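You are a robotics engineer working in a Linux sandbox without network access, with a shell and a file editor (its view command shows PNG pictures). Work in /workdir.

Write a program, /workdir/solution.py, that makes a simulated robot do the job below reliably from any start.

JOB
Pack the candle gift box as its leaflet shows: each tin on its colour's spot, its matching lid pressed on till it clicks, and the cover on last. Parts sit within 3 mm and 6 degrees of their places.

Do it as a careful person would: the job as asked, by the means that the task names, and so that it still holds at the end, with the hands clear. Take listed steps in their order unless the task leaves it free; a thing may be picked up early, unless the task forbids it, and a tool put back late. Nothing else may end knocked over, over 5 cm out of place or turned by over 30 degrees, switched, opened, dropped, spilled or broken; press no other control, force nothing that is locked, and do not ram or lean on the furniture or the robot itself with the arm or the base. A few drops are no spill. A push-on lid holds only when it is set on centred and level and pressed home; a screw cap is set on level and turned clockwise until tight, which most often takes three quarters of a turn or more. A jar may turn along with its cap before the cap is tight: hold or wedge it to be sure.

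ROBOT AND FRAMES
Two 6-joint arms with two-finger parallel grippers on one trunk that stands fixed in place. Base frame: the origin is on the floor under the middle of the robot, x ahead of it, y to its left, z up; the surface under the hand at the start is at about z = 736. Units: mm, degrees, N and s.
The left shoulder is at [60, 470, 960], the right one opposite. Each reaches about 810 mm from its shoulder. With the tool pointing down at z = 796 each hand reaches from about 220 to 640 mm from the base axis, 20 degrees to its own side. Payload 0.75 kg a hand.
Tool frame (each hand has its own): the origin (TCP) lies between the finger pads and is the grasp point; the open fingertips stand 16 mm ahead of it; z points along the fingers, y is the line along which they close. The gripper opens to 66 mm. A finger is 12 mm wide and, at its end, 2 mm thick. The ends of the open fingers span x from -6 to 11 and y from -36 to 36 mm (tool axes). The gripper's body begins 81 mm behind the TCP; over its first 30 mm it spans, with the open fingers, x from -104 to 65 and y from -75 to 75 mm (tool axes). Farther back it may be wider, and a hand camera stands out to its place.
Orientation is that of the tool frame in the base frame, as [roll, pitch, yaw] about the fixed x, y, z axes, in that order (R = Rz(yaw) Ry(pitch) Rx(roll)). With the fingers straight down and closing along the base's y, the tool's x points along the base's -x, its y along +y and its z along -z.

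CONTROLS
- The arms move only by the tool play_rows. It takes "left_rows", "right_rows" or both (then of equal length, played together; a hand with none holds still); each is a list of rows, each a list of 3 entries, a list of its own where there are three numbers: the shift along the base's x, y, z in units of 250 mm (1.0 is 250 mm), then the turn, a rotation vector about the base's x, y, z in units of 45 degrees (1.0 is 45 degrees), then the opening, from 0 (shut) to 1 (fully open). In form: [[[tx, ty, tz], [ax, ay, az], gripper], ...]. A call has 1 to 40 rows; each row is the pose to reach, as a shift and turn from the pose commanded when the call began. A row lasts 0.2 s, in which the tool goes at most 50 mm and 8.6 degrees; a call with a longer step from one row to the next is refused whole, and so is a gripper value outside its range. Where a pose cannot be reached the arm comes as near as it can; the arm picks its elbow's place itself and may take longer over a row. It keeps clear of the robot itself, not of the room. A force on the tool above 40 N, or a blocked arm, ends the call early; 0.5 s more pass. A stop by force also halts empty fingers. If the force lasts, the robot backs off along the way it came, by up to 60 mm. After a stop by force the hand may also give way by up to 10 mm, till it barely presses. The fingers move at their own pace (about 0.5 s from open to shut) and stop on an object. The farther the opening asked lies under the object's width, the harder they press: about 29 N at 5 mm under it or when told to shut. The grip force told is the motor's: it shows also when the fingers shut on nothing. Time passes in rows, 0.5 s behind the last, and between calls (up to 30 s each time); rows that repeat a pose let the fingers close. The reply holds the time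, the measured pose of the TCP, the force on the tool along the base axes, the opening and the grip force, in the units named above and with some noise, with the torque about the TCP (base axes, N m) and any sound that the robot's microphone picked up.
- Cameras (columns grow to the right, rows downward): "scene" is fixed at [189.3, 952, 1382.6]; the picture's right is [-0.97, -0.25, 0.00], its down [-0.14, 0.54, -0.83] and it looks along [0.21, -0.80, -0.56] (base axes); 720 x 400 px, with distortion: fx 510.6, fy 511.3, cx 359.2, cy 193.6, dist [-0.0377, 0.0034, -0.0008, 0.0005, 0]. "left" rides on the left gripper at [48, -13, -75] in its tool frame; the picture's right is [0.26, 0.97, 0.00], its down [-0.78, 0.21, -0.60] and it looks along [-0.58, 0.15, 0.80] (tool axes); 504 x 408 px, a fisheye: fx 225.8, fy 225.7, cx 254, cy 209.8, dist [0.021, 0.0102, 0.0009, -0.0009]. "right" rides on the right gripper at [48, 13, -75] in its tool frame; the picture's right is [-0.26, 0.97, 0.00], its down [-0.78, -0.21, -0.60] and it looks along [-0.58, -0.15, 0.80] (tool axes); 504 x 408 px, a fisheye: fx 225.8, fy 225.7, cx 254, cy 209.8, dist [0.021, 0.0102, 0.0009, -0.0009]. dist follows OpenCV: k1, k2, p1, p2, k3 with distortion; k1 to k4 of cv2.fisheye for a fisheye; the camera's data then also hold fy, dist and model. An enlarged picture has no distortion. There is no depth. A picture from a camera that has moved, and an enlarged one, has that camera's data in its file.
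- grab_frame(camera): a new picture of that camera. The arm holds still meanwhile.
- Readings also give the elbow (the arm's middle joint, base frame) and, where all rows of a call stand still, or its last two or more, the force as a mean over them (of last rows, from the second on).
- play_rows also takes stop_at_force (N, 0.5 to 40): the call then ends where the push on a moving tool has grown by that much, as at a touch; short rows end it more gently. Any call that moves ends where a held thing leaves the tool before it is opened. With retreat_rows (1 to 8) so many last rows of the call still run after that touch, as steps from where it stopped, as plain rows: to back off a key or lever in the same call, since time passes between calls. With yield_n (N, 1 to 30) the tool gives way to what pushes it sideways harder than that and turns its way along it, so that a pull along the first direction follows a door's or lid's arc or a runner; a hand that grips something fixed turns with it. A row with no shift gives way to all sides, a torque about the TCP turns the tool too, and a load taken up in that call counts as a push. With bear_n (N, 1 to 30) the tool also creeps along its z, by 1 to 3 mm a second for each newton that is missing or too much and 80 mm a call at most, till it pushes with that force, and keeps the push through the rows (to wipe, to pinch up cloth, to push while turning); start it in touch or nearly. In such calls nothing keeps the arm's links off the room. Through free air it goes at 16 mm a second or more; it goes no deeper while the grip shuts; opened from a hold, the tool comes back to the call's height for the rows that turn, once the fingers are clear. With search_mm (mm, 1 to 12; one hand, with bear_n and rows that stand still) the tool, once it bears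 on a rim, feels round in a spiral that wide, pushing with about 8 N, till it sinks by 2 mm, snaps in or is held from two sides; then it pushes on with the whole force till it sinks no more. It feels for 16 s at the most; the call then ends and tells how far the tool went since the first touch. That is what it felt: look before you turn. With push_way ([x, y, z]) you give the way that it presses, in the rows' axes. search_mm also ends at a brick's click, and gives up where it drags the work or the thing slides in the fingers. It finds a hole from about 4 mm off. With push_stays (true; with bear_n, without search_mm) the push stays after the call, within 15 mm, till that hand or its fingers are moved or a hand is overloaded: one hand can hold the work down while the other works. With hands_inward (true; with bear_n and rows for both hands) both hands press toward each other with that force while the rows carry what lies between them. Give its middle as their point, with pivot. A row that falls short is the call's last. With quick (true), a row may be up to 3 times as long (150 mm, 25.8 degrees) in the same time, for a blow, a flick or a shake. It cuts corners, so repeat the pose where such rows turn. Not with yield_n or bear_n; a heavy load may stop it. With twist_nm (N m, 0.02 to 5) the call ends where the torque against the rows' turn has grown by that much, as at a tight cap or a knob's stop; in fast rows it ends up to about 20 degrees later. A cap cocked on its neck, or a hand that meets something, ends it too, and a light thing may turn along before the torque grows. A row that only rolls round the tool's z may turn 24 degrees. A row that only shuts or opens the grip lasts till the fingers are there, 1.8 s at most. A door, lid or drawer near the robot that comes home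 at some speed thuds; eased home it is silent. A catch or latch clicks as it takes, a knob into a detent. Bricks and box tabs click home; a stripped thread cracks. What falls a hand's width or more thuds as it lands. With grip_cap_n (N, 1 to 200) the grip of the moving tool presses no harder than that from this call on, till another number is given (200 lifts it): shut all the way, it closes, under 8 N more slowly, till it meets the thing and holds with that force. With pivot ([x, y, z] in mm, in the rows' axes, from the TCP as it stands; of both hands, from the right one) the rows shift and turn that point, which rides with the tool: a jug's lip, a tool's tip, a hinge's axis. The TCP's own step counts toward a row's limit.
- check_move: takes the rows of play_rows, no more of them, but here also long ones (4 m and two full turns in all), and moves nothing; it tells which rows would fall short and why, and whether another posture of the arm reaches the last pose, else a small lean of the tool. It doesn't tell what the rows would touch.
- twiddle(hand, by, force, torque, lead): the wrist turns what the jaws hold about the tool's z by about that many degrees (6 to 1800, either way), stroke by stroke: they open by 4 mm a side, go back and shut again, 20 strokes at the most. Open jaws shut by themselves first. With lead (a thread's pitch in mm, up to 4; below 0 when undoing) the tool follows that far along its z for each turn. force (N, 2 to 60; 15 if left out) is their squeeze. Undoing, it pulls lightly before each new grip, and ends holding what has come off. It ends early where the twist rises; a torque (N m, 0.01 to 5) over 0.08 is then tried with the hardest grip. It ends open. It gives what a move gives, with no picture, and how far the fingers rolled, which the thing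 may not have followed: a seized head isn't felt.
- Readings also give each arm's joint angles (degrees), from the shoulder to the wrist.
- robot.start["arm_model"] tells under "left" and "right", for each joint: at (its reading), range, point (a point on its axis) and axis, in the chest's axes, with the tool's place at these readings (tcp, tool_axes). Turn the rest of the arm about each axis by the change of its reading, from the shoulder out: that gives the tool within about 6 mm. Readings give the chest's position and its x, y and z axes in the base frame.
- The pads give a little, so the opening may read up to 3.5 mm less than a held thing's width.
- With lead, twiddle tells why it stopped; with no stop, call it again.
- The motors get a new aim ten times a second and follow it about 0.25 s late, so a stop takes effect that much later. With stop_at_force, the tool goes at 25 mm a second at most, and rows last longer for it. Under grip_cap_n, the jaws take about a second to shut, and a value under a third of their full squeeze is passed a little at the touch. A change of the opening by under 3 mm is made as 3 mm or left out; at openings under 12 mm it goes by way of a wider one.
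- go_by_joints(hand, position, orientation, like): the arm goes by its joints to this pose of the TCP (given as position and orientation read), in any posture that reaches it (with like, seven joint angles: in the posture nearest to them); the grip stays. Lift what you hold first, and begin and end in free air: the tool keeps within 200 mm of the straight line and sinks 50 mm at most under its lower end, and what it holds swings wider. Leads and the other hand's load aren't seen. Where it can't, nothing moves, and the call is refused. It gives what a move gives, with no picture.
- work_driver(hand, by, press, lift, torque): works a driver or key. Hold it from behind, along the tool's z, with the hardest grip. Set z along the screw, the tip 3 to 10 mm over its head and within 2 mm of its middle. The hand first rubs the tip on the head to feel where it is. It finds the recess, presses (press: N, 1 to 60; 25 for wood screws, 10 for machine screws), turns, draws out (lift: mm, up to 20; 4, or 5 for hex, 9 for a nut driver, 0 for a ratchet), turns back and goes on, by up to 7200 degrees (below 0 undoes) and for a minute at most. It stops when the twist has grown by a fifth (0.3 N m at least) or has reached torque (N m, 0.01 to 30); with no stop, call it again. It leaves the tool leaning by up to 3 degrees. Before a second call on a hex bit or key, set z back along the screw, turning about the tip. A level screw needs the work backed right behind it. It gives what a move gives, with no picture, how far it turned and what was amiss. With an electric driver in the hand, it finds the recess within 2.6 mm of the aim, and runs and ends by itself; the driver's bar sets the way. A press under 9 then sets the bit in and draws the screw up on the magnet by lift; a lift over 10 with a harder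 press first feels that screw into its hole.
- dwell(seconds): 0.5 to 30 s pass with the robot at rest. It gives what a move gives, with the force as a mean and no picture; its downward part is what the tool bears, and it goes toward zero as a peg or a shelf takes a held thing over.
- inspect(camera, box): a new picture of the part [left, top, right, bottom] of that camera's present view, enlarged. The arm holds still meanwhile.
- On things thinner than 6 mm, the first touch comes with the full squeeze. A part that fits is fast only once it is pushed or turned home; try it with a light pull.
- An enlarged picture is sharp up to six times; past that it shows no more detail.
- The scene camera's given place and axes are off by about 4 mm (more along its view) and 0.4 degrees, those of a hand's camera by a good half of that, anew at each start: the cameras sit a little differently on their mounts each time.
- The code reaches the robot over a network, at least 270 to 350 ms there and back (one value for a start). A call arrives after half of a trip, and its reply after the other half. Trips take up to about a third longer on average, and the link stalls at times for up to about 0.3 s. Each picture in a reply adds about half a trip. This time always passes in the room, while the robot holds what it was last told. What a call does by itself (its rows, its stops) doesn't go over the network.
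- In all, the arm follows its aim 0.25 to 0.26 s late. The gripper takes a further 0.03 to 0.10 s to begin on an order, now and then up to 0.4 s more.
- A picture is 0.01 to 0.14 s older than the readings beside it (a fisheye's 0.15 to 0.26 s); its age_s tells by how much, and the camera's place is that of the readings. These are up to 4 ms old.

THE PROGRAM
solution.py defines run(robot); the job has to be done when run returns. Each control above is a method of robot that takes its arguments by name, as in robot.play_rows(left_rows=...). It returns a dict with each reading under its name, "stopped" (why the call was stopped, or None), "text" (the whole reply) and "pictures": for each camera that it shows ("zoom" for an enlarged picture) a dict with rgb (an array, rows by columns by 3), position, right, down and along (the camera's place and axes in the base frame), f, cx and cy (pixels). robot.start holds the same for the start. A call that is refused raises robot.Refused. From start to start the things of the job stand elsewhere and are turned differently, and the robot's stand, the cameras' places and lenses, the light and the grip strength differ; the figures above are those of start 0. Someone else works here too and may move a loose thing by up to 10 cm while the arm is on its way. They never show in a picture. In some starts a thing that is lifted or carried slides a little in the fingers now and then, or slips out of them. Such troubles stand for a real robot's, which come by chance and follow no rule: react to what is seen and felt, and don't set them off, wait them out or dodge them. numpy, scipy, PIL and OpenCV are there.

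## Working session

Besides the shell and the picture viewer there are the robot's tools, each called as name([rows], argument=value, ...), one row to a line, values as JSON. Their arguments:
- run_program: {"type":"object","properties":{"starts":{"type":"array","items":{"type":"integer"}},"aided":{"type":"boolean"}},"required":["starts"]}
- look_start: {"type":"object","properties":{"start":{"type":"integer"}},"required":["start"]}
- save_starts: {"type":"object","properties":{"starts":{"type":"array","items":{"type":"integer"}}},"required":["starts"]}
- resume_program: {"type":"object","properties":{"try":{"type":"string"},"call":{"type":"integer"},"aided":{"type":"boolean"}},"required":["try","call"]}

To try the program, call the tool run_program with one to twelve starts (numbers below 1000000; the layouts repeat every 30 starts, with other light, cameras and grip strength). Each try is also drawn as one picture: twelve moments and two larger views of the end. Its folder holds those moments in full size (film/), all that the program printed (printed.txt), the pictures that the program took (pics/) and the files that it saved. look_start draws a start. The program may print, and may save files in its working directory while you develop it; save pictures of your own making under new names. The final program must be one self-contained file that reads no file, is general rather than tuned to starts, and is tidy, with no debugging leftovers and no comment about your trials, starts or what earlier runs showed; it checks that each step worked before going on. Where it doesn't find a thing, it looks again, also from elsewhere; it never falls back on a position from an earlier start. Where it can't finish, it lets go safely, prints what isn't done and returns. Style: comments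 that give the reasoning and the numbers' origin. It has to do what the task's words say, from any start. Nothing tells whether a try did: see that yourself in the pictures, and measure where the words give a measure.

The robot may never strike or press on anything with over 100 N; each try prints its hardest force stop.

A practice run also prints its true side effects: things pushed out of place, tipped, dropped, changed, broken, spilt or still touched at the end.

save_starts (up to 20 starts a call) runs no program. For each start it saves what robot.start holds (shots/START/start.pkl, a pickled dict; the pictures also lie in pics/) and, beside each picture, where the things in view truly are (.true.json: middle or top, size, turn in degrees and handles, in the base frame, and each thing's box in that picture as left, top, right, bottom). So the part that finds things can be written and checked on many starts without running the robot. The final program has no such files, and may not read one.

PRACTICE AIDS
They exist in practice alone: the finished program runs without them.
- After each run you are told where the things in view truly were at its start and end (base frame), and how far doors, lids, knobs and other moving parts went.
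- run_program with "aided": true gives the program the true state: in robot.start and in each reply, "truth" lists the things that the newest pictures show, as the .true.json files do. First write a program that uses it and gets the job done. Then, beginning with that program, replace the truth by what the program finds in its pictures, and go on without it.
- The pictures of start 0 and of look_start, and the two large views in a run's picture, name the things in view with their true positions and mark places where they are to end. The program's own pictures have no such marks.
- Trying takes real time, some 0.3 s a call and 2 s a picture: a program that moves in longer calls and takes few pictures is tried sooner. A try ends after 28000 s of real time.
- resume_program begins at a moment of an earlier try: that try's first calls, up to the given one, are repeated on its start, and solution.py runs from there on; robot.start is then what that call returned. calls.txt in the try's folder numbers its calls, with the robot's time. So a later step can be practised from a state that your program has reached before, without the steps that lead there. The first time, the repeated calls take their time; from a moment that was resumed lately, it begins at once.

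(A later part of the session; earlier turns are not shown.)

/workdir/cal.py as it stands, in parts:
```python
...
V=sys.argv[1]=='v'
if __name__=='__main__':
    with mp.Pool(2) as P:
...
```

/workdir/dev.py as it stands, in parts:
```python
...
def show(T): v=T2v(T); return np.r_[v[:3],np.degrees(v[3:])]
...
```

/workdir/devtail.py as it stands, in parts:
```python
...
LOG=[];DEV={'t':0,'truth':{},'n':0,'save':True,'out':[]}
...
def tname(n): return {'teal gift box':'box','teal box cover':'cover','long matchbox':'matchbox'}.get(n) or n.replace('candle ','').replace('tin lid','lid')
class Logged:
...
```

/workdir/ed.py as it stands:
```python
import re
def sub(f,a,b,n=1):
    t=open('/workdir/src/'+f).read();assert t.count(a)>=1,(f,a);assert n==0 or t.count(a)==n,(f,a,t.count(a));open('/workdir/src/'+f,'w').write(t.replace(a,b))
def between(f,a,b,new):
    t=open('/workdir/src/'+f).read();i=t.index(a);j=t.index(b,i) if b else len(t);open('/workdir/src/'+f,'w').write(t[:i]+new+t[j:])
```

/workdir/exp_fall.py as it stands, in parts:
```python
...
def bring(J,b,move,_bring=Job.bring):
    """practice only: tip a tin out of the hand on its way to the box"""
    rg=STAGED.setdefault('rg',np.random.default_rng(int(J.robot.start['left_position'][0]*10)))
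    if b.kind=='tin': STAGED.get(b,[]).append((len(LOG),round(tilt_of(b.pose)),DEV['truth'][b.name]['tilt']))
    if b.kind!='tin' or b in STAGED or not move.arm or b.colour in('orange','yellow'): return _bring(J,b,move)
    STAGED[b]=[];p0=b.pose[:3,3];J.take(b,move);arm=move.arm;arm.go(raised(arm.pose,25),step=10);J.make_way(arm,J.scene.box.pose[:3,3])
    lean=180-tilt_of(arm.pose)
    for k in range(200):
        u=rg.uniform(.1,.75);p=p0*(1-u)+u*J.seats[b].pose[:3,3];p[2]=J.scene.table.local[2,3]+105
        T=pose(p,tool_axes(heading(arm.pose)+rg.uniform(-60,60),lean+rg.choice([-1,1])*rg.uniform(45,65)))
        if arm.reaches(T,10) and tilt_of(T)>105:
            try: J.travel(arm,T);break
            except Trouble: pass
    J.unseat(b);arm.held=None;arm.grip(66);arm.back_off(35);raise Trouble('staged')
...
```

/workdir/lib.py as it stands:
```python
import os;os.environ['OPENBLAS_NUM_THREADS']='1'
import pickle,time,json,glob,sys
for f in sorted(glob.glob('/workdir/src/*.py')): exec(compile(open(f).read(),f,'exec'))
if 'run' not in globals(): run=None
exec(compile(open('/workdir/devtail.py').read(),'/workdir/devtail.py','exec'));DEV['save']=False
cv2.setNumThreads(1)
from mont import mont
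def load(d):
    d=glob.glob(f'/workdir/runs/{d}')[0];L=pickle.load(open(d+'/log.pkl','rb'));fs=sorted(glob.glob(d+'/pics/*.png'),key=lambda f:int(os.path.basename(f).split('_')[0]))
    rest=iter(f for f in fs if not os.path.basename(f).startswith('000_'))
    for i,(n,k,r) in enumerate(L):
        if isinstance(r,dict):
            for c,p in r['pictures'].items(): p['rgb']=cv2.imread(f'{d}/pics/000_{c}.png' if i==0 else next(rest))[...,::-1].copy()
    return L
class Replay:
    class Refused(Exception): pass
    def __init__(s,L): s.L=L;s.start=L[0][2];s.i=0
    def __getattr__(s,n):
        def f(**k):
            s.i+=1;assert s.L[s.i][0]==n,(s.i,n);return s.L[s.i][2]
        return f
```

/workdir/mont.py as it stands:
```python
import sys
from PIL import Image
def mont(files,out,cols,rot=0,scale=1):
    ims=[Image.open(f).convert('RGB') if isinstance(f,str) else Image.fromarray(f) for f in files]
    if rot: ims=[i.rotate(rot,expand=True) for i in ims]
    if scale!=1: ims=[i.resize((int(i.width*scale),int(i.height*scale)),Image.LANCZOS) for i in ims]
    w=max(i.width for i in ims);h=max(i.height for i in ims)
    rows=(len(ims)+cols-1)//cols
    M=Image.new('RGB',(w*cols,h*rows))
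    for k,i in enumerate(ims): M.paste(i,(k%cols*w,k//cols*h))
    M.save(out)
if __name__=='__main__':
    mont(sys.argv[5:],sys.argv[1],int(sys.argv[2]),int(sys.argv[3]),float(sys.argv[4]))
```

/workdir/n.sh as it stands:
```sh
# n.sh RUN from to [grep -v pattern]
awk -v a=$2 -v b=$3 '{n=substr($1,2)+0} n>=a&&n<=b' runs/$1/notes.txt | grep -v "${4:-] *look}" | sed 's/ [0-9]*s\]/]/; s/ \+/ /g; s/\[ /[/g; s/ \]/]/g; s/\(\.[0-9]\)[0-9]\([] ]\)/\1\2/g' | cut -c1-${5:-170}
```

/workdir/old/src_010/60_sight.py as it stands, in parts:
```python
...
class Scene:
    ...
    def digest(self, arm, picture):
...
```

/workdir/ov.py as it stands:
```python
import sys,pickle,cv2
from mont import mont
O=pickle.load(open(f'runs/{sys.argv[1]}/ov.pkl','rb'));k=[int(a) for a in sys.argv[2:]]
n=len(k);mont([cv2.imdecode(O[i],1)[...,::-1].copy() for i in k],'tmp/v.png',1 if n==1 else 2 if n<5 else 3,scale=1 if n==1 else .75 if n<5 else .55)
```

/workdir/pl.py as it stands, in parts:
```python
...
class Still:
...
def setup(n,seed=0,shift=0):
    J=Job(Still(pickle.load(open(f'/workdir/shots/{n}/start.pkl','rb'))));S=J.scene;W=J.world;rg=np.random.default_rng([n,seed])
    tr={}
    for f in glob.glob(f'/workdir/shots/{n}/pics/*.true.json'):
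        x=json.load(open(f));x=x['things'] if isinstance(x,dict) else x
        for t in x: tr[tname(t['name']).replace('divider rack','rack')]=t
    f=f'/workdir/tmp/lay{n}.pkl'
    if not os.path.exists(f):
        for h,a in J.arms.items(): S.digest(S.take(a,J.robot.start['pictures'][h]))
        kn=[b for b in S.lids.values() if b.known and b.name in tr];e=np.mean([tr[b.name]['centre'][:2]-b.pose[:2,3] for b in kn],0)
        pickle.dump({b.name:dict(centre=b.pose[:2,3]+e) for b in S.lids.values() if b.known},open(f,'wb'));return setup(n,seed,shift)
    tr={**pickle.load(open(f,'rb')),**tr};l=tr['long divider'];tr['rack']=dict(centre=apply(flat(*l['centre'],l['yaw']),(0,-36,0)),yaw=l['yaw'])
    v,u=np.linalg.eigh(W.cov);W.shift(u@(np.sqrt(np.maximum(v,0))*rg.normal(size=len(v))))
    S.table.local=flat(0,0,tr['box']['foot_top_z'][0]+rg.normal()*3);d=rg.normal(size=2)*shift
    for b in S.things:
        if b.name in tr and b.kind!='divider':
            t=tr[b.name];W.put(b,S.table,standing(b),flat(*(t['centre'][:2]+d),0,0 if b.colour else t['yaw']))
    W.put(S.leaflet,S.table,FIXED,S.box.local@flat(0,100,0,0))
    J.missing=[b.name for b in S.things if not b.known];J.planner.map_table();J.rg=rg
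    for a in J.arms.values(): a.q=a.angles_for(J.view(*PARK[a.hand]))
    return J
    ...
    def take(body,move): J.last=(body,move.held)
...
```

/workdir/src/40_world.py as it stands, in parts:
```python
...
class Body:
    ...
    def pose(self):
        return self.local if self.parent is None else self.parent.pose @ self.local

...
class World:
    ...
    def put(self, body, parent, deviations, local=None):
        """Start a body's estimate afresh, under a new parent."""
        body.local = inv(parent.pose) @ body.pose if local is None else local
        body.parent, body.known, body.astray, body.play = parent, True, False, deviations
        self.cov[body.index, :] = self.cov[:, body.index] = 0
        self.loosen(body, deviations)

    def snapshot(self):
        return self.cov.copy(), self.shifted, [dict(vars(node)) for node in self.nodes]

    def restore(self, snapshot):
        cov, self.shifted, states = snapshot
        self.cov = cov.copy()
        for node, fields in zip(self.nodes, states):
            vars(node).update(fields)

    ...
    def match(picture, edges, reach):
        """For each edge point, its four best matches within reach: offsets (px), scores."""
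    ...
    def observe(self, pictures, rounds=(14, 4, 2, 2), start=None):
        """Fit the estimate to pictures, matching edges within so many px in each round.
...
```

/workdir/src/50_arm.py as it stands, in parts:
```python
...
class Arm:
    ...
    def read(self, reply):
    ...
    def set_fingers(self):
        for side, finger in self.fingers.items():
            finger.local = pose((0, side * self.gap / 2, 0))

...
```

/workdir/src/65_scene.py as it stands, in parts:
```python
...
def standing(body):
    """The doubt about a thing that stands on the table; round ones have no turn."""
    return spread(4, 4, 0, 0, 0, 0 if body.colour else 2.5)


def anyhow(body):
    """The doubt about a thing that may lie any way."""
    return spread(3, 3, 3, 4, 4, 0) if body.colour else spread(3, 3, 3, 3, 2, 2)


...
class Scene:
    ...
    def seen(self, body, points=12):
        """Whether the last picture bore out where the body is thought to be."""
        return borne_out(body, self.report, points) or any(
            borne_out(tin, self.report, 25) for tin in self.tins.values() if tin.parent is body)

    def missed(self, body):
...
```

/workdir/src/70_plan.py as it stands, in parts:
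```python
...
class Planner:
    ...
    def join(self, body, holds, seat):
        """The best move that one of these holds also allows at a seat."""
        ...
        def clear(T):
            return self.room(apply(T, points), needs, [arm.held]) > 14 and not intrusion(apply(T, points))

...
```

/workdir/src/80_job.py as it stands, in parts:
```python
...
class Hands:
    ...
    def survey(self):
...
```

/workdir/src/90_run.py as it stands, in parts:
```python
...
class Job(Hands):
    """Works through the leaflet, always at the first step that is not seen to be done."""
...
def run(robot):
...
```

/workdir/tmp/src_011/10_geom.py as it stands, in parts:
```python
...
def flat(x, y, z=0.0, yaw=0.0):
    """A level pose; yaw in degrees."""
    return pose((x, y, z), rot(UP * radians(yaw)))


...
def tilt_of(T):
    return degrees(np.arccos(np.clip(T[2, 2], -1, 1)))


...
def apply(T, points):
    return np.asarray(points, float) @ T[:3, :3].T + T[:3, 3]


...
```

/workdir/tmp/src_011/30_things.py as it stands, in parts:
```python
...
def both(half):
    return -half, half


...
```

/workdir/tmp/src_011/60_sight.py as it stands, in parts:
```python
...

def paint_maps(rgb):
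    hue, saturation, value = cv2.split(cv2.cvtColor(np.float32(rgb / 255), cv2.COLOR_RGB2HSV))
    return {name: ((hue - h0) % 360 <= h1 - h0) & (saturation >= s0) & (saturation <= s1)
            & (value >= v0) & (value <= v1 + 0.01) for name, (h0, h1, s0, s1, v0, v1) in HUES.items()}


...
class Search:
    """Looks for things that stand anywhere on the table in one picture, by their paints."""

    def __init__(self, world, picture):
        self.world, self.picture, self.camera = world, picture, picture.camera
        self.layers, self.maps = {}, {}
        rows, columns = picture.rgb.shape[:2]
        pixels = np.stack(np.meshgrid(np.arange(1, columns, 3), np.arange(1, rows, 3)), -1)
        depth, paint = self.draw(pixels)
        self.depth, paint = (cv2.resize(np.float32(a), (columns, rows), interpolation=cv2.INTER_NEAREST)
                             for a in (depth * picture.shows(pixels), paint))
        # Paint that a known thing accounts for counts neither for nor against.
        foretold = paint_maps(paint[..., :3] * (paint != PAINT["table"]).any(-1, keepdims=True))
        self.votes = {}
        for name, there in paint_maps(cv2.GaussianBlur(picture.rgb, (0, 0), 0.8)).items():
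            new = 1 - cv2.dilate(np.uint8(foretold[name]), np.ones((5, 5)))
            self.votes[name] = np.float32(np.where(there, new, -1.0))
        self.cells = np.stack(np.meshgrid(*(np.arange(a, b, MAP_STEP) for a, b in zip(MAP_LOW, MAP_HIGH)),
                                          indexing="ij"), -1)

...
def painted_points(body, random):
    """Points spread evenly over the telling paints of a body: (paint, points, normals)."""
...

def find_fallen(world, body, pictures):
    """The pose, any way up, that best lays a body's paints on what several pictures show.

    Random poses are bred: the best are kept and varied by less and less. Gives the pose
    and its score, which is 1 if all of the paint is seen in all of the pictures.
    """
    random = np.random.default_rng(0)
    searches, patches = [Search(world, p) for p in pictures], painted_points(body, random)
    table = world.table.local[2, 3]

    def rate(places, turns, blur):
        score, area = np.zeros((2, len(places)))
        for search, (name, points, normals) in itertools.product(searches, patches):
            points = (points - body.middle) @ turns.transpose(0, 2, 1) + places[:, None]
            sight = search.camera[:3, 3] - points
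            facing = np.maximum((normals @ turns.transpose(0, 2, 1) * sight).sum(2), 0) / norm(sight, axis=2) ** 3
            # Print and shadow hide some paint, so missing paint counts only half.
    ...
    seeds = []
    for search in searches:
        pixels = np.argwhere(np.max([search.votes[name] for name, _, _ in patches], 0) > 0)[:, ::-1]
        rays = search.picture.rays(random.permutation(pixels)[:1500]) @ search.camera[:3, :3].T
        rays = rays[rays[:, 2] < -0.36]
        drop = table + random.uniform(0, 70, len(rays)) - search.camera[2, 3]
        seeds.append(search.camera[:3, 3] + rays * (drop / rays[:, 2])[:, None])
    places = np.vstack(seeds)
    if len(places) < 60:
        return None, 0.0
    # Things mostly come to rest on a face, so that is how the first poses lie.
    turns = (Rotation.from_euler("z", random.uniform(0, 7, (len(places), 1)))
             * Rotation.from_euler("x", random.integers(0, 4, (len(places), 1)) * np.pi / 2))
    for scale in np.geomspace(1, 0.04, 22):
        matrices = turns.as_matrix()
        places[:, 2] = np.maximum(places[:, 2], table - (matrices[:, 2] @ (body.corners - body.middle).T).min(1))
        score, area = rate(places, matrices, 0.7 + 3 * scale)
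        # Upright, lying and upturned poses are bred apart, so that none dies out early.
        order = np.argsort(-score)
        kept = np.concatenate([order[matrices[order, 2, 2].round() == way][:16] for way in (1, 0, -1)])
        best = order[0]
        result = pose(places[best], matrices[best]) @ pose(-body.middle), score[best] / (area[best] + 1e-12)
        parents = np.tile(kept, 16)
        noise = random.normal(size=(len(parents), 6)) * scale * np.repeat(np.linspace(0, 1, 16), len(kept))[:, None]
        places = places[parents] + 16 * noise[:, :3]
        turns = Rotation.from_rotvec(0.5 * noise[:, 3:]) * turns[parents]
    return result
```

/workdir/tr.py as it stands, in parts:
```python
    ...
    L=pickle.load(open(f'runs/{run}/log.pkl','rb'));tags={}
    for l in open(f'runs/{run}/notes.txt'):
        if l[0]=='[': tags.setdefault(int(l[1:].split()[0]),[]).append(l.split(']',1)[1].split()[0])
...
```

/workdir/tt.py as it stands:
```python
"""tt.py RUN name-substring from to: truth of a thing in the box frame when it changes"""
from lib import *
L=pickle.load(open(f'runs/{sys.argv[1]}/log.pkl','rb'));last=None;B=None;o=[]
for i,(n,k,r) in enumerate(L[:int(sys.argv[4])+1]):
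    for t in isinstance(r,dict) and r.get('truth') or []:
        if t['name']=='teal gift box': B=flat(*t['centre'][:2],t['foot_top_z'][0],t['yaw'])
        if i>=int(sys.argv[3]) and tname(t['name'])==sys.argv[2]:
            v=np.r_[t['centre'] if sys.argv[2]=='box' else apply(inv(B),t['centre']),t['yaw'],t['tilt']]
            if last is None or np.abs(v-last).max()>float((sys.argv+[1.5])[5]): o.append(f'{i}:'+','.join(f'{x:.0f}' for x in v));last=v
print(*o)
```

```bash
cd /workdir && python - <<'E'
from ed import *
sub('65_scene.py','''        """Whether the last picture bore out where the body is thought to be."""
''','''        """Whether the last picture bore out where the body is thought to be."""
        if body.parent is self.rack:    # it may lean by 10 degrees; the fingers will right it
            return self.seen(self.rack)
''')
E
bash n.sh 017_start19 228 306 'settle' 170 | sed 's/jump.*missed/missed/'; python tt.py 017_start19 "green tin" 215 306 4
```

```text
[228] look right 0.7s missed [('green tin', 52, 0.0)]
[230] look right 0.3s missed []
[232] look right 0.3s missed []
[232] FALLEN green tin 3 0.2 (array([484.67, -268.63, 805.3]), 97.23)
[234] look right 0.4s missed [('green tin', 25, 0.0)]
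[234] FALLEN green tin 1 0.0 False
[236] look left 0.3s missed []
[236] FALLEN green tin 1 0.0 (array([873.75, 454.59, 768.2]), 0.0)
[238] look right 1.3s missed [('green tin', 46, 0.01)]
[238] FALLEN green tin 1 0.5 (array([470.16, -283.93, 774.8]), 100.80)
[240] look right 0.3s missed []
[242] look right 0.2s missed []
[244] look right 0.3s missed []
[244] FALLEN green tin 3 0.4 (array([488.26, -274.65, 779.5]), 68.38)
[244] ADOPT green tin (44, 0.13) [475.0 -290.3 25.3] 64.28
[244] PLAN green tin 3.9 ('right', 35, 'table', array([470., -180.]), 0)
[244] MOVE green tin
[246] look right 0.5s missed [('green tin', 81, 0.01)]
[246] TROUBLE the green tin is not where it was
[246] FIND green tin [491.7 -281.1 780.7]
[248] look right 0.6s missed [('green tin', 50, 0.14)]
[248] FALLEN green tin 1 0.4 (array([481.32, -271.72, 778.9]), 129.71)
[250] look right 0.7s missed [('green tin', 49, 0.02)]
[252] look right 0.4s missed [('green tin', 72, 0.09)]
[254] look right 0.6s missed [('green tin', 60, 0.11)]
[254] FALLEN green tin 3 0.2 (array([480.58, -273. , 778.8]), 128.86)
[256] look right 0.4s missed [('green tin', 60, 0.13)]
[256] FALLEN green tin 1 0.4 (array([481.56, -272.48, 779.2]), 129.84)
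[258] look right 0.9s missed [('green tin', 53, 0.01)]
[260] look right 0.5s missed [('green tin', 71, 0.1)]
[262] look right 0.7s missed [('green tin', 58, 0.11)]
[262] FALLEN green tin 3 0.5 (array([474.59, -281.19, 773.5]), 90.72)
[262] ADOPT green tin (44, 0.69) [454.5 -276.9 26.3] 89.86
[262] PLAN green tin 10.8 ('right', 50, 'table', array([470., -180.]), 0)
[262] MOVE green tin
[264] look right 0.1s missed []
[266] look right 0.4s missed [('green tin', 75, 0.41)]
[266] TROUBLE the green tin is not where it was
[266] FIND green tin [474.8 -281.5 774.2]
[268] look right 0.1s missed []
[268] PLAN green tin 11.0 ('right', 50, 'table', array([470., -180.]), 0)
[268] MOVE green tin
[270] look right 0.1s missed []
[272] look right 0.7s missed [('green tin', 74, 0.14)]
[272] TROUBLE the green tin is not where it was
[272] FIND green tin [475.2 -280.5 774.5]
[274] look right 0.4s missed [('green tin', 45, 0.38)]
[274] FALLEN green tin 1 0.4 (array([479.04, -273.53, 774.6]), 98.59)
[276] REFIT 2 [('green tin', (45, 0.22), (45, 0.66))]
[276] look right 0.3s missed []
[276] PLAN green tin 11.4 ('right', 55, 'table', array([470., -180.]), 0)
[276] MOVE green tin
[278] look right 0.1s missed []
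[280] look right 0.3s missed [('green tin', 72, 0.44)]
[280] TROUBLE the green tin is not where it was
[280] FIND green tin [476.2 -278.0 775.1]
[282] look right 0.1s missed []
[282] PLAN green tin 11.1 ('right', 50, 'table', array([470., -180.]), 0)
[282] MOVE green tin
[284] look right 0.3s missed [('green tin', 66, 0.41)]
[284] TROUBLE the green tin is not where it was
[284] FIND green tin [476.2 -278.0 775.0]
[286] look right 0.2s missed []
[286] PLAN green tin 11.0 ('right', 50, 'table', array([470., -180.]), 0)
[286] MOVE green tin
[288] look right 0.3s missed [('green tin', 67, 0.43)]
[288] TROUBLE the green tin is not where it was
[288] FIND green tin [476.2 -278.1 774.9]
[290] look right 0.1s missed []
[290] PLAN green tin 11.0 ('right', 50, 'table', array([470., -180.]), 0)
[290] MOVE green tin
[292] look right 0.1s missed []
[294] look right 0.4s missed [('green tin', 74, 0.41)]
[294] TROUBLE the green tin is not where it was
[294] FIND green tin [476.2 -278.0 774.9]
[296] look right 0.1s missed []
[296] PLAN green tin 11.0 ('right', 50, 'table', array([470., -180.]), 0)
[296] MOVE green tin
[298] look right 0.1s missed []
[300] look right 0.1s missed []
[300] TROUBLE something is in the right hand's way
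[300] PLAN green tin 11.0 ('right', 50, 'table', array([470., -180.]), 0)
[300] MOVE green tin
[302] look right 0.1s missed []
[304] look right 0.3s missed [('green tin', 91, 0.2)]
[304] TROUBLE the green tin is not where it was
215:472,-38,26,-104,90 303:466,-36,26,-104,90
```

```bash
cd /workdir && python ov.py 017_start19 250 252 264 266 300 304; bash n.sh 017_start19 298 301 'look' 170
```

```text
[300] settle 0 [-7.5 -3.9 -15.8 -0.9 2.3 0.4]
[300] TROUBLE something is in the right hand's way
[300] PLAN green tin 11.0 ('right', 50, 'table', array([470., -180.]), 0)
[300] MOVE green tin
```

View /workdir/tmp/v.png

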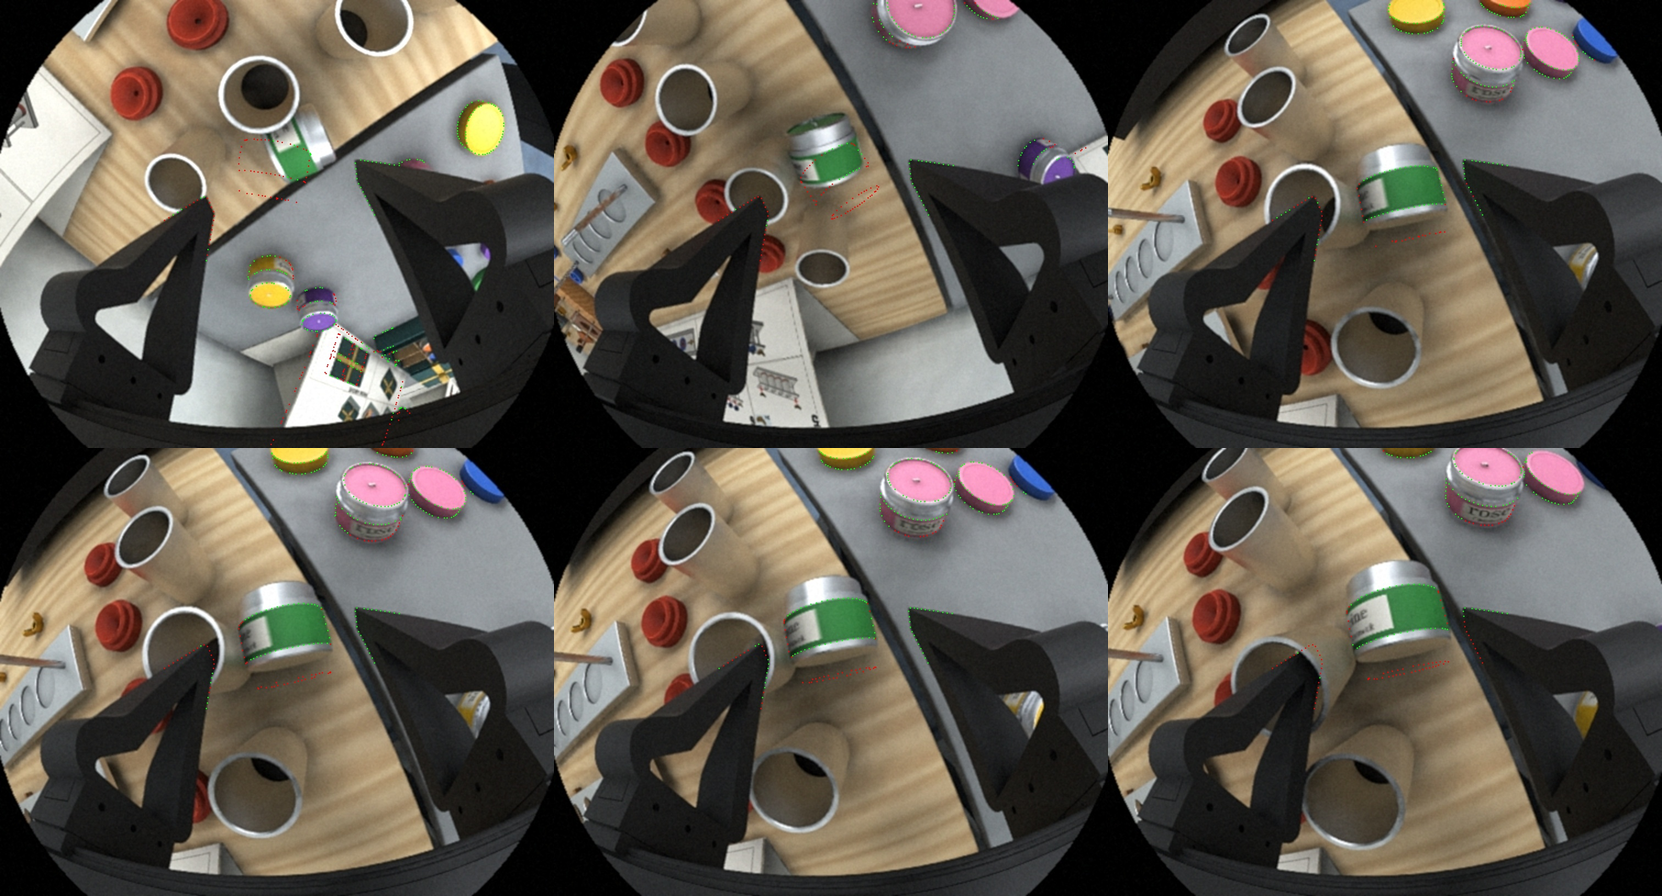

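```bash
cd /workdir && python - <<'E'
import cv2,glob
from mont import mont
ims=[]
for n in range(20):
    im=cv2.imread(f'shots/{n}/pics/000_scene.png')[...,::-1][0:200,180:560].copy();cv2.putText(im,str(n),(4,16),0,.6,(255,0,0),2);ims.append(im)
mont(ims,'tmp/v.png',4,scale=1)
E
```

```text
(no output)
```

View /workdir/tmp/v.png

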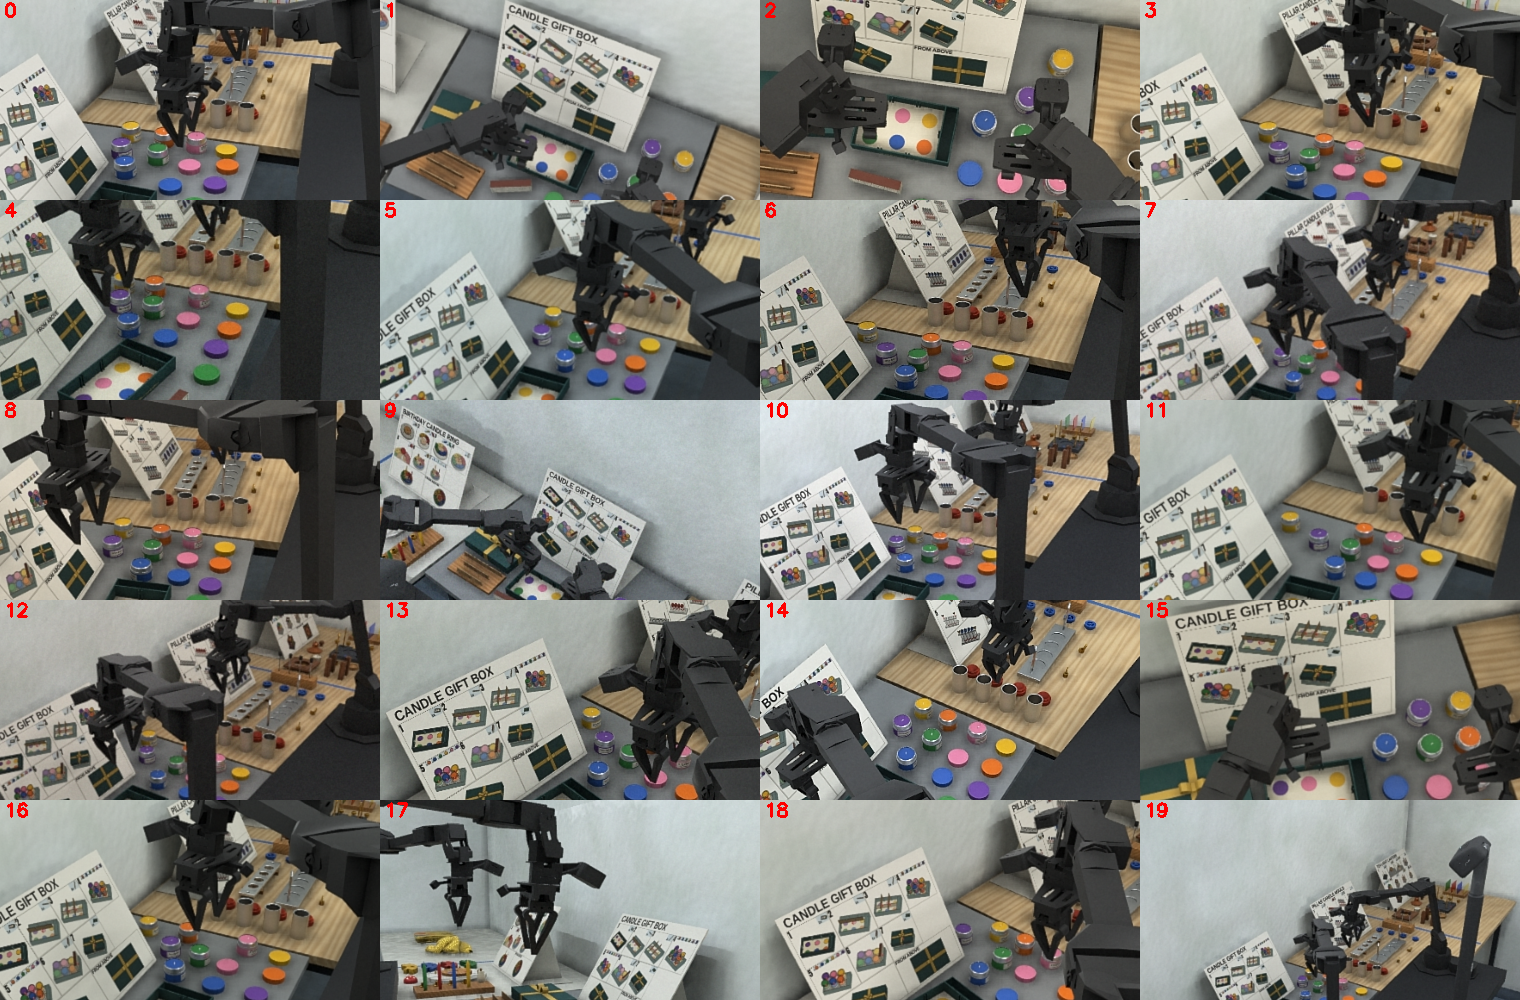

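```bash
cd /workdir && grep "FALLEN\|ADOPT" runs/017_start14/notes.txt | grep pink | head -12 | cut -c1-110; for s in 14 15 18; do grep "FALLEN.*tin [23]\|ADOPT" runs/017_start$s/notes.txt | grep -v "pink tin 3 0.[0-3]" | cut -c1-100; done; python tt.py 017_start15 "purple tin" 380 440 4
```

```text
[369 740s] FALLEN pink tin 1 0.00 (array([408.12, 79.5 , 821.01]), 63.82)
[373 754s] FALLEN pink tin 3 0.00 (array([370.53, -45.38, 788.88]), 121.63)
[376 768s] FALLEN pink tin 1 0.00 (array([357.74, -19.65, 783.63]), 151.90)
[379 778s] FALLEN pink tin 1 0.00 (array([912.47, 347.03, 770.82]), 7.87)
[381 783s] FALLEN pink tin 1 0.00 False
[383 788s] FALLEN pink tin 1 0.00 False
[385 793s] FALLEN pink tin 1 0.25 (array([386.22, 113.81, 788.21]), 82.42)
[387 799s] FALLEN pink tin 1 0.00 False
[389 804s] FALLEN pink tin 1 0.00 False
[391 808s] FALLEN pink tin 1 0.24 (array([456.11, 71.77, 772.29]), 136.39)
[393 814s] FALLEN pink tin 1 0.00 False
[395 817s] FALLEN pink tin 1 0.00 (array([875.3 , 370.51, 771.12]), 0.0)
[182 365s] FALLEN blue tin 3 0.54 (array([478.95, 132.52, 792.58]), 100.37)
[182 365s] ADOPT blue tin (65, 0.69) [494.71 143.73 60.64] 98.87
[239 487s] FALLEN green tin 3 0.84 (array([398.29, 157.06, 810.8 ]), 0.39)
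[239 487s] ADOPT green tin (110, 0.86) [398.38 156.89 44.35] 0.84
[332 678s] FALLEN pink tin 3 0.65 (array([440.66, 105.46, 806.31]), 20.85)
[332 678s] ADOPT pink tin (73, 0.78) [445.31 109.71 39.56] 19.34
[399 831s] FALLEN purple tin 3 0.43 (array([558.55, 23.04, 776.29]), 28.53)
[399 831s] ADOPT purple tin (76, 0.38) [553.55 17.18 7.08] 33.30
[413 870s] FALLEN purple tin 3 0.67 (array([560.24, 22.84, 771.7 ]), 90.92)
[413 870s] ADOPT purple tin (63, 0.75) [581.77 24.39 26.36] 90.40
[294 618s] FALLEN green tin 3 0.65 (array([521.48, 100.4 , 777.28]), 39.20)
[294 618s] ADOPT green tin (76, 0.72) [521.51 114.16 18.62] 39.49
[521 1093s] FALLEN purple tin 3 0.30 (array([ 423.18, -146.45, 783.23]), 137.10)
[541 1147s] FALLEN purple tin 3 0.54 (array([ 411.47, -112.85, 768.24]), 90.14)
[541 1147s] ADOPT purple tin (66, 0.75) [404.66 -93.77 26.21] 89.74
380:241,146,21,-126,0 387:241,144,41,-126,1 388:166,141,88,-163,45 389:165,124,27,-86,90 423:167,123,42,-88,90 424:149,50,40,115,1 426:148,50,21,114,0
```

```bash
cd /workdir && bash n.sh 017_start14 360 373 'settle' 170 | sed 's/jump.*missed/missed/'; python ov.py 017_start14 369 371 373 391
```

```text
[361] look left 0.1s missed []
[363] gripped pink tin 46.8 [-0.2 0.3 1.5 -0. 0.3 -0.0] [-1.1 1.8 2.5]
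[367] TROUBLE staged
[367] FIND pink tin [480.7 129.6 830.2]
[369] look left 2.1s missed [('pink tin', 75, 0.01)]
[369] FALLEN pink tin 1 0.0 (array([408.12, 79.5 , 821.0]), 63.82)
[371] look left 1.7s missed [('pink tin', 115, 0.0)]
[373] look left 1.5s missed [('pink tin', 45, 0.0)]
[373] FALLEN pink tin 3 0.0 (array([370.53, -45.38, 788.8]), 121.63)
```

View /workdir/tmp/v.png

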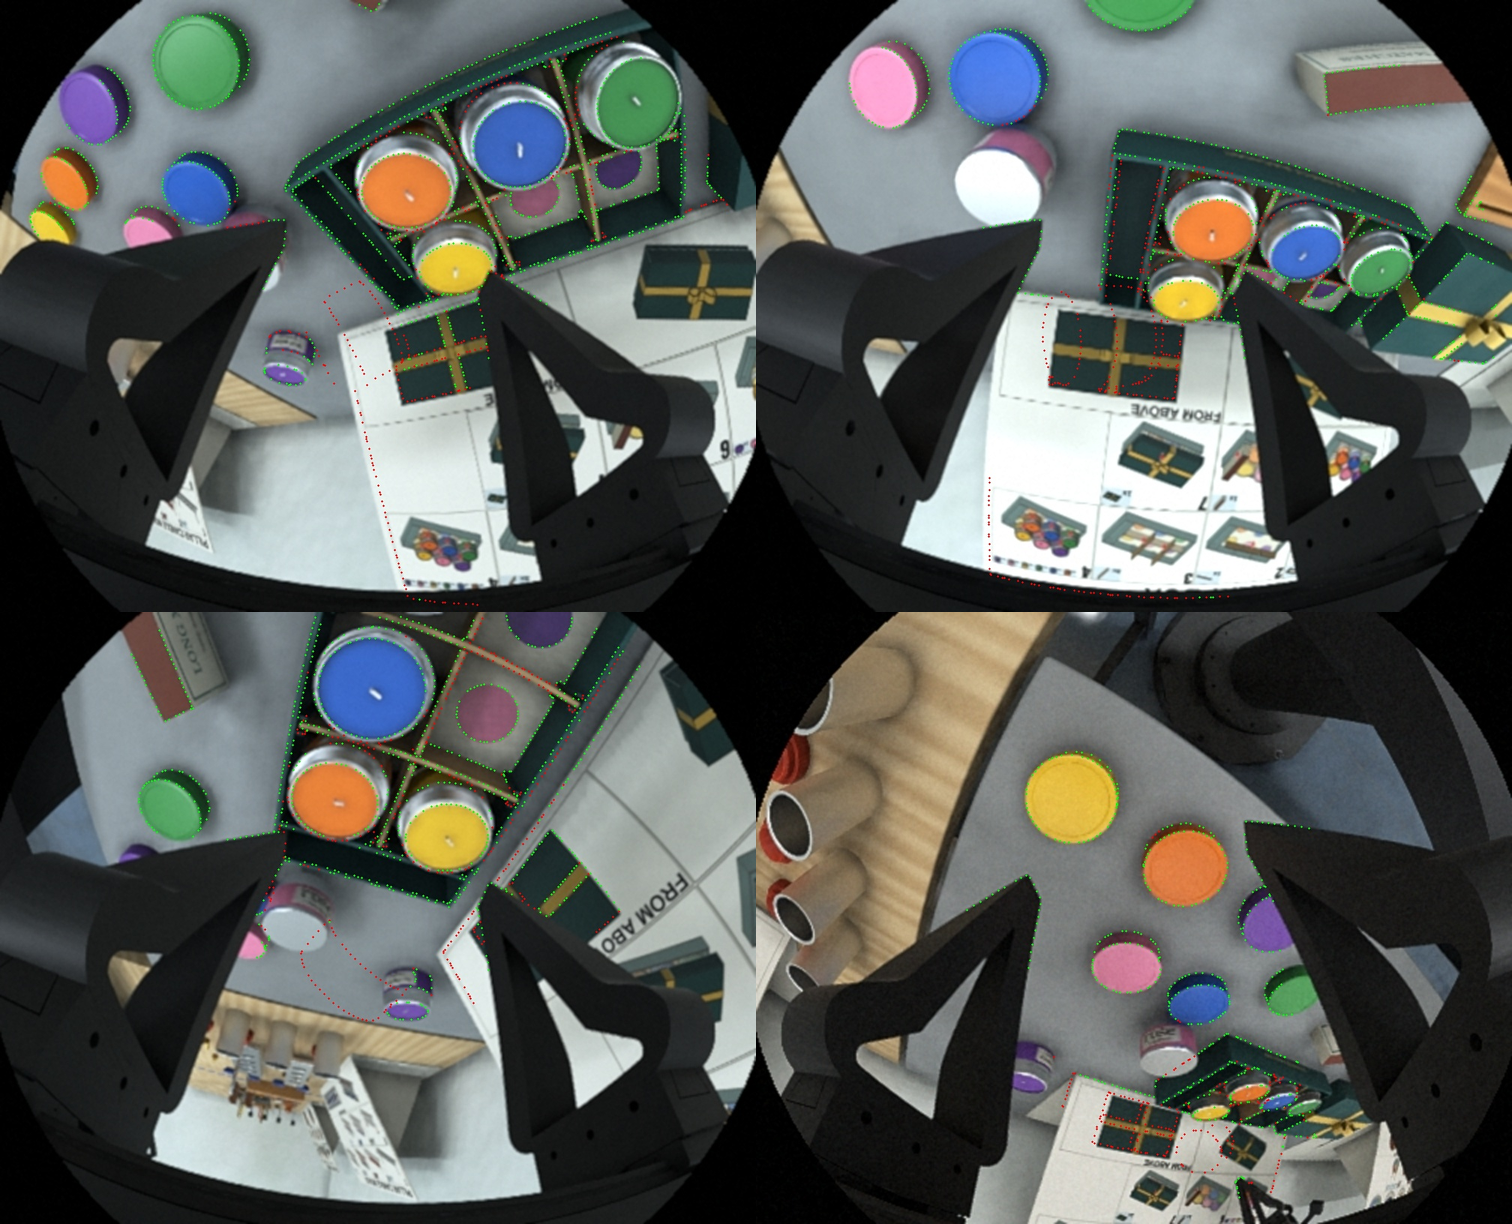

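```bash
cd /workdir && python - <<'E'
from ed import *
sub('60_sight.py','''def paint_maps(rgb):
    hue, saturation, value = cv2.split(cv2.cvtColor(np.float32(rgb / 255), cv2.COLOR_RGB2HSV))
    return {name: ((hue - h0) % 360 <= h1 - h0) & (saturation >= s0) & (saturation <= s1)
            & (value >= v0) & (value <= v1 + 0.01)''','''def paint_maps(rgb, shade):
    hue, saturation, value = cv2.split(cv2.cvtColor(np.float32(rgb / 255), cv2.COLOR_RGB2HSV))
    return {name: ((hue - h0) % 360 <= h1 - h0) & (saturation >= s0) & (saturation <= s1)
            & (value >= shade * v0) & (value <= v1 + 0.01)''')
sub('60_sight.py','def __init__(self, world, picture):','def __init__(self, world, picture, shade=1.0):')
sub('60_sight.py','keepdims=True))\n        self.votes','keepdims=True), shade)\n        self.votes')
sub('60_sight.py','(0, 0), 0.8)).items()','(0, 0), 0.8), shade).items()')
between('60_sight.py','def find_fallen','    table = world','''def find_fallen(world, body, pictures):
    """The poses, any way up, that best lay a body's paints on what several pictures show.

    Random poses are bred: the best are kept and varied by less and less. Gives pairs of
    score and pose; the score is 1 if all of the paint is seen in all of the pictures.
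    """
    random = np.random.default_rng(0)
    searches, patches = [Search(world, p, shade=0.55) for p in pictures], painted_points(body, random)
''')
between('60_sight.py','    if len(places) < 60:',None,'''    if len(places) < 60:
        return []
    # Six kinds are bred apart, so that none dies out early: upright, lying and upturned
    # poses, each either flat on the table or free to lie on other things.
    places = places[random.integers(len(places), size=4000)]
    kinds = random.choice(6, len(places), p=(0.05, 0.3, 0.05, 0.15, 0.35, 0.1))
    ways_up = np.pi / 2 * (kinds % 3) * random.choice(both(1), len(places))
    turns = Rotation.from_euler("xz", np.c_[ways_up, random.uniform(0, 7, len(places))])
    for scale in np.geomspace(1, 0.04, 22):
        matrices = turns.as_matrix()
        lowest = table - (matrices[:, 2] @ (body.corners - body.middle).T).min(1)
        places[:, 2] = np.where(kinds < 3, lowest, np.maximum(places[:, 2], lowest))
        score, area = rate(places, matrices, 0.7 + 3 * scale)
        order = np.argsort(-score)
        kept = np.array([order[kinds[order] == kind][:10] for kind in range(6)])
        result = [(score[i] / (area[i] + 1e-12), pose(places[i], matrices[i]) @ pose(-body.middle)) for i in kept[:, 0]]
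        parents = np.tile(kept.ravel(), 14)
        noise = random.normal(size=(len(parents), 6)) * scale * np.repeat(np.linspace(0, 1, 14), kept.size)[:, None]
        places, kinds = places[parents] + 16 * noise[:, :3], kinds[parents]
        noise[kinds < 3, 3:5] = 0
        turns = Rotation.from_rotvec(0.5 * noise[:, 3:]) * turns[parents]
    return result
''')
E
cat > fal.py <<'E'
"""offline test of the search for fallen things on the logged episodes"""
from lib import *
import multiprocessing as mp
def episodes(run):
    looks=[]
    for l in open(f'runs/{run}/notes.txt'):
        m=re.match(r'\[(\d+) \d+s\] +(\w+) (.*)',l)
        if m and m[2]=='look': looks.append(int(m[1]))
        if m and m[2]=='FALLEN' and (k:=re.match(r'(\w+ tin) ([123]) ',m[3])): yield k[1],looks[-int(k[2]):]
def one(run):
    DEV['save']=True;LOG.clear();DEV['truth']={};L=load(run);J=Job(Logged(Replay(L)));S=J.scene;W=J.world;J.survey();tr=DEV['truth'];out=[]
    kn=[b for b in S.things if b.known and b.name in tr];X=np.array([tr[b.name]['centre'][:2] for b in kn])@(1,1j);Y=np.array([b.pose[:2,3] for b in kn])@(1,1j)
    g=(X-X.mean()).conj()@(Y-Y.mean());g/=abs(g);o=Y.mean()-g*X.mean();G=flat(o.real,o.imag,S.table.local[2,3]-tr['box']['foot_top_z'][0],np.angle(g,1));S.leaflet.worth=0;cnt={}
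    for name,idx in episodes(run):
        if (len(idx)==1)!=ONE: continue
        cnt[name]=cnt.get(name,0)+1
        if cnt[name]>(12 if ONE else 3): continue
        for n,k,r in L[:idx[-1]+1]:
            for t in isinstance(r,dict) and r.get('truth') or []: tr[tname(t['name'])]=t
        body=next(b for b in S.things if b.name==name)
        for b in S.things:
            if b.kind=='divider': W.put(b,S.box,J.seats[b].play,J.seats[b].local)
            elif b.name in tr and b is not body:
                t=tr[b.name];T=G@flat(*t['centre'][:2],t['foot_top_z'][0],t['yaw']);W.put(b,S.table,standing(b)/2,inv(S.table.pose)@T)
        S.things.remove(body);body.known=False;pics=[]
        for i in idx:
            r=L[i][2];last=next(x for _,_,x in L[i::-1] if 'left_position' in x)
            for a in J.arms.values(): a.read(last);a.set_fingers()
            h=L[i][1]['camera'];pics.append(S.digest(S.take(J.arms[h],r['pictures'][h])))
        S.things.append(body);t0=time.process_time();t=tr[name];c=apply(G,t['centre'])
        out.append(f"{run[4:]} {name[:3]} {idx[-1]} tilt {t['tilt']}: "+test(S,body,pics,lambda T:f"{norm(apply(T,body.middle)-c):.0f}/{tilt_of(T):.0f}")+f' {time.process_time()-t0:.0f}s')
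    return '\n'.join(out)
def test(S,body,pics,err):
    W=S.world;o=[]
    for sc,T in sorted(find_fallen(W,body,pics),key=lambda x:-x[0])[:3]:
        sn=W.snapshot();W.put(body,S.table,anyhow(body),inv(S.table.pose)@T);r=W.observe(pics,(16,6,3,2));rs=np.array([W.observe([p],(2,)).get(body,(0,0)) for p in pics])
        o.append(f"{sc:.2f} {err(T)}>{err(body.pose)} {rs[:,0].sum():.0f}:{rs[:,0]@rs[:,1]/(rs[:,0].sum()+1e-9):.2f}");W.restore(sn)
    return ' | '.join(o)
ONE=len(sys.argv)>2
if __name__=='__main__':
    with mp.Pool(2) as P:
        for r in P.imap(one,[os.path.basename(d) for d in sorted(glob.glob('runs/'+sys.argv[1]))]): print(r,flush=True)
E
python fal.py '017_*'
```

```text
start14 blu 182 tilt 98: 0.48 1/98>1/99 240:0.61 | 0.42 13/115>1/99 242:0.62 | 0.31 6/20>5/24 254:0.25 9s
start14 pin 373 tilt 180: 0.30 1/178>1/178 91:0.54 | 0.28 1/180>1/178 84:0.62 | 0.02 33/90>31/91 98:0.14 9s
start14 pin 411 tilt 180: 0.29 4/175>1/178 91:0.59 | 0.27 1/180>1/177 86:0.61 | 0.00 166/116>166/116 0:0.00 8s
start14 pin 449 tilt 180: 0.29 2/177>1/178 88:0.54 | 0.26 1/180>2/177 86:0.59 | 0.00 146/116>147/116 1:0.00 7s
start15 gre 239 tilt 0: 0.83 1/1>1/1 312:0.79 | 0.78 6/110>2/127 230:0.11 | 0.74 15/62>16/56 247:0.17 10s
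start15 pin 332 tilt 19: 0.65 2/18>1/19 268:0.77 | 0.59 7/107>2/111 246:0.19 | 0.58 7/106>1/110 249:0.19 12s
start15 pur 399 tilt 90: 0.55 1/90>1/90 202:0.75 | 0.52 1/92>1/90 193:0.73 | 0.51 1/92>1/90 194:0.76 6s
start15 pur 413 tilt 90: 0.61 1/90>1/90 174:0.72 | 0.60 1/93>1/90 184:0.74 | 0.50 7/68>10/60 121:0.25 7s
start18 gre 294 tilt 39: 0.52 5/130>6/130 175:0.19 | 0.47 4/79>1/84 234:0.16 | 0.44 2/84>3/84 252:0.22 8s
start18 pur 521 tilt 90: 0.29 32/132>32/131 30:0.37 | 0.18 16/180>27/157 38:0.32 | 0.18 11/93>1/90 84:0.73 9s
start18 pur 541 tilt 90: 0.54 1/90>0/90 176:0.75 | 0.47 1/90>0/90 179:0.76 | 0.46 7/59>15/60 165:0.21 7s
start19 gre 208 tilt 90: 0.18 22/73>23/78 17:0.53 | 0.18 31/90>32/88 13:0.62 | 0.17 26/99>23/102 18:0.61 8s
start19 gre 221 tilt 90: 0.36 42/180>33/154 125:0.15 | 0.26 17/90>12/89 134:0.54 | 0.26 25/136>29/126 127:0.17 7s
start19 gre 232 tilt 90: 0.46 45/180>35/158 104:0.14 | 0.37 1/92>2/91 186:0.64 | 0.31 27/146>28/147 113:0.16 7s
```

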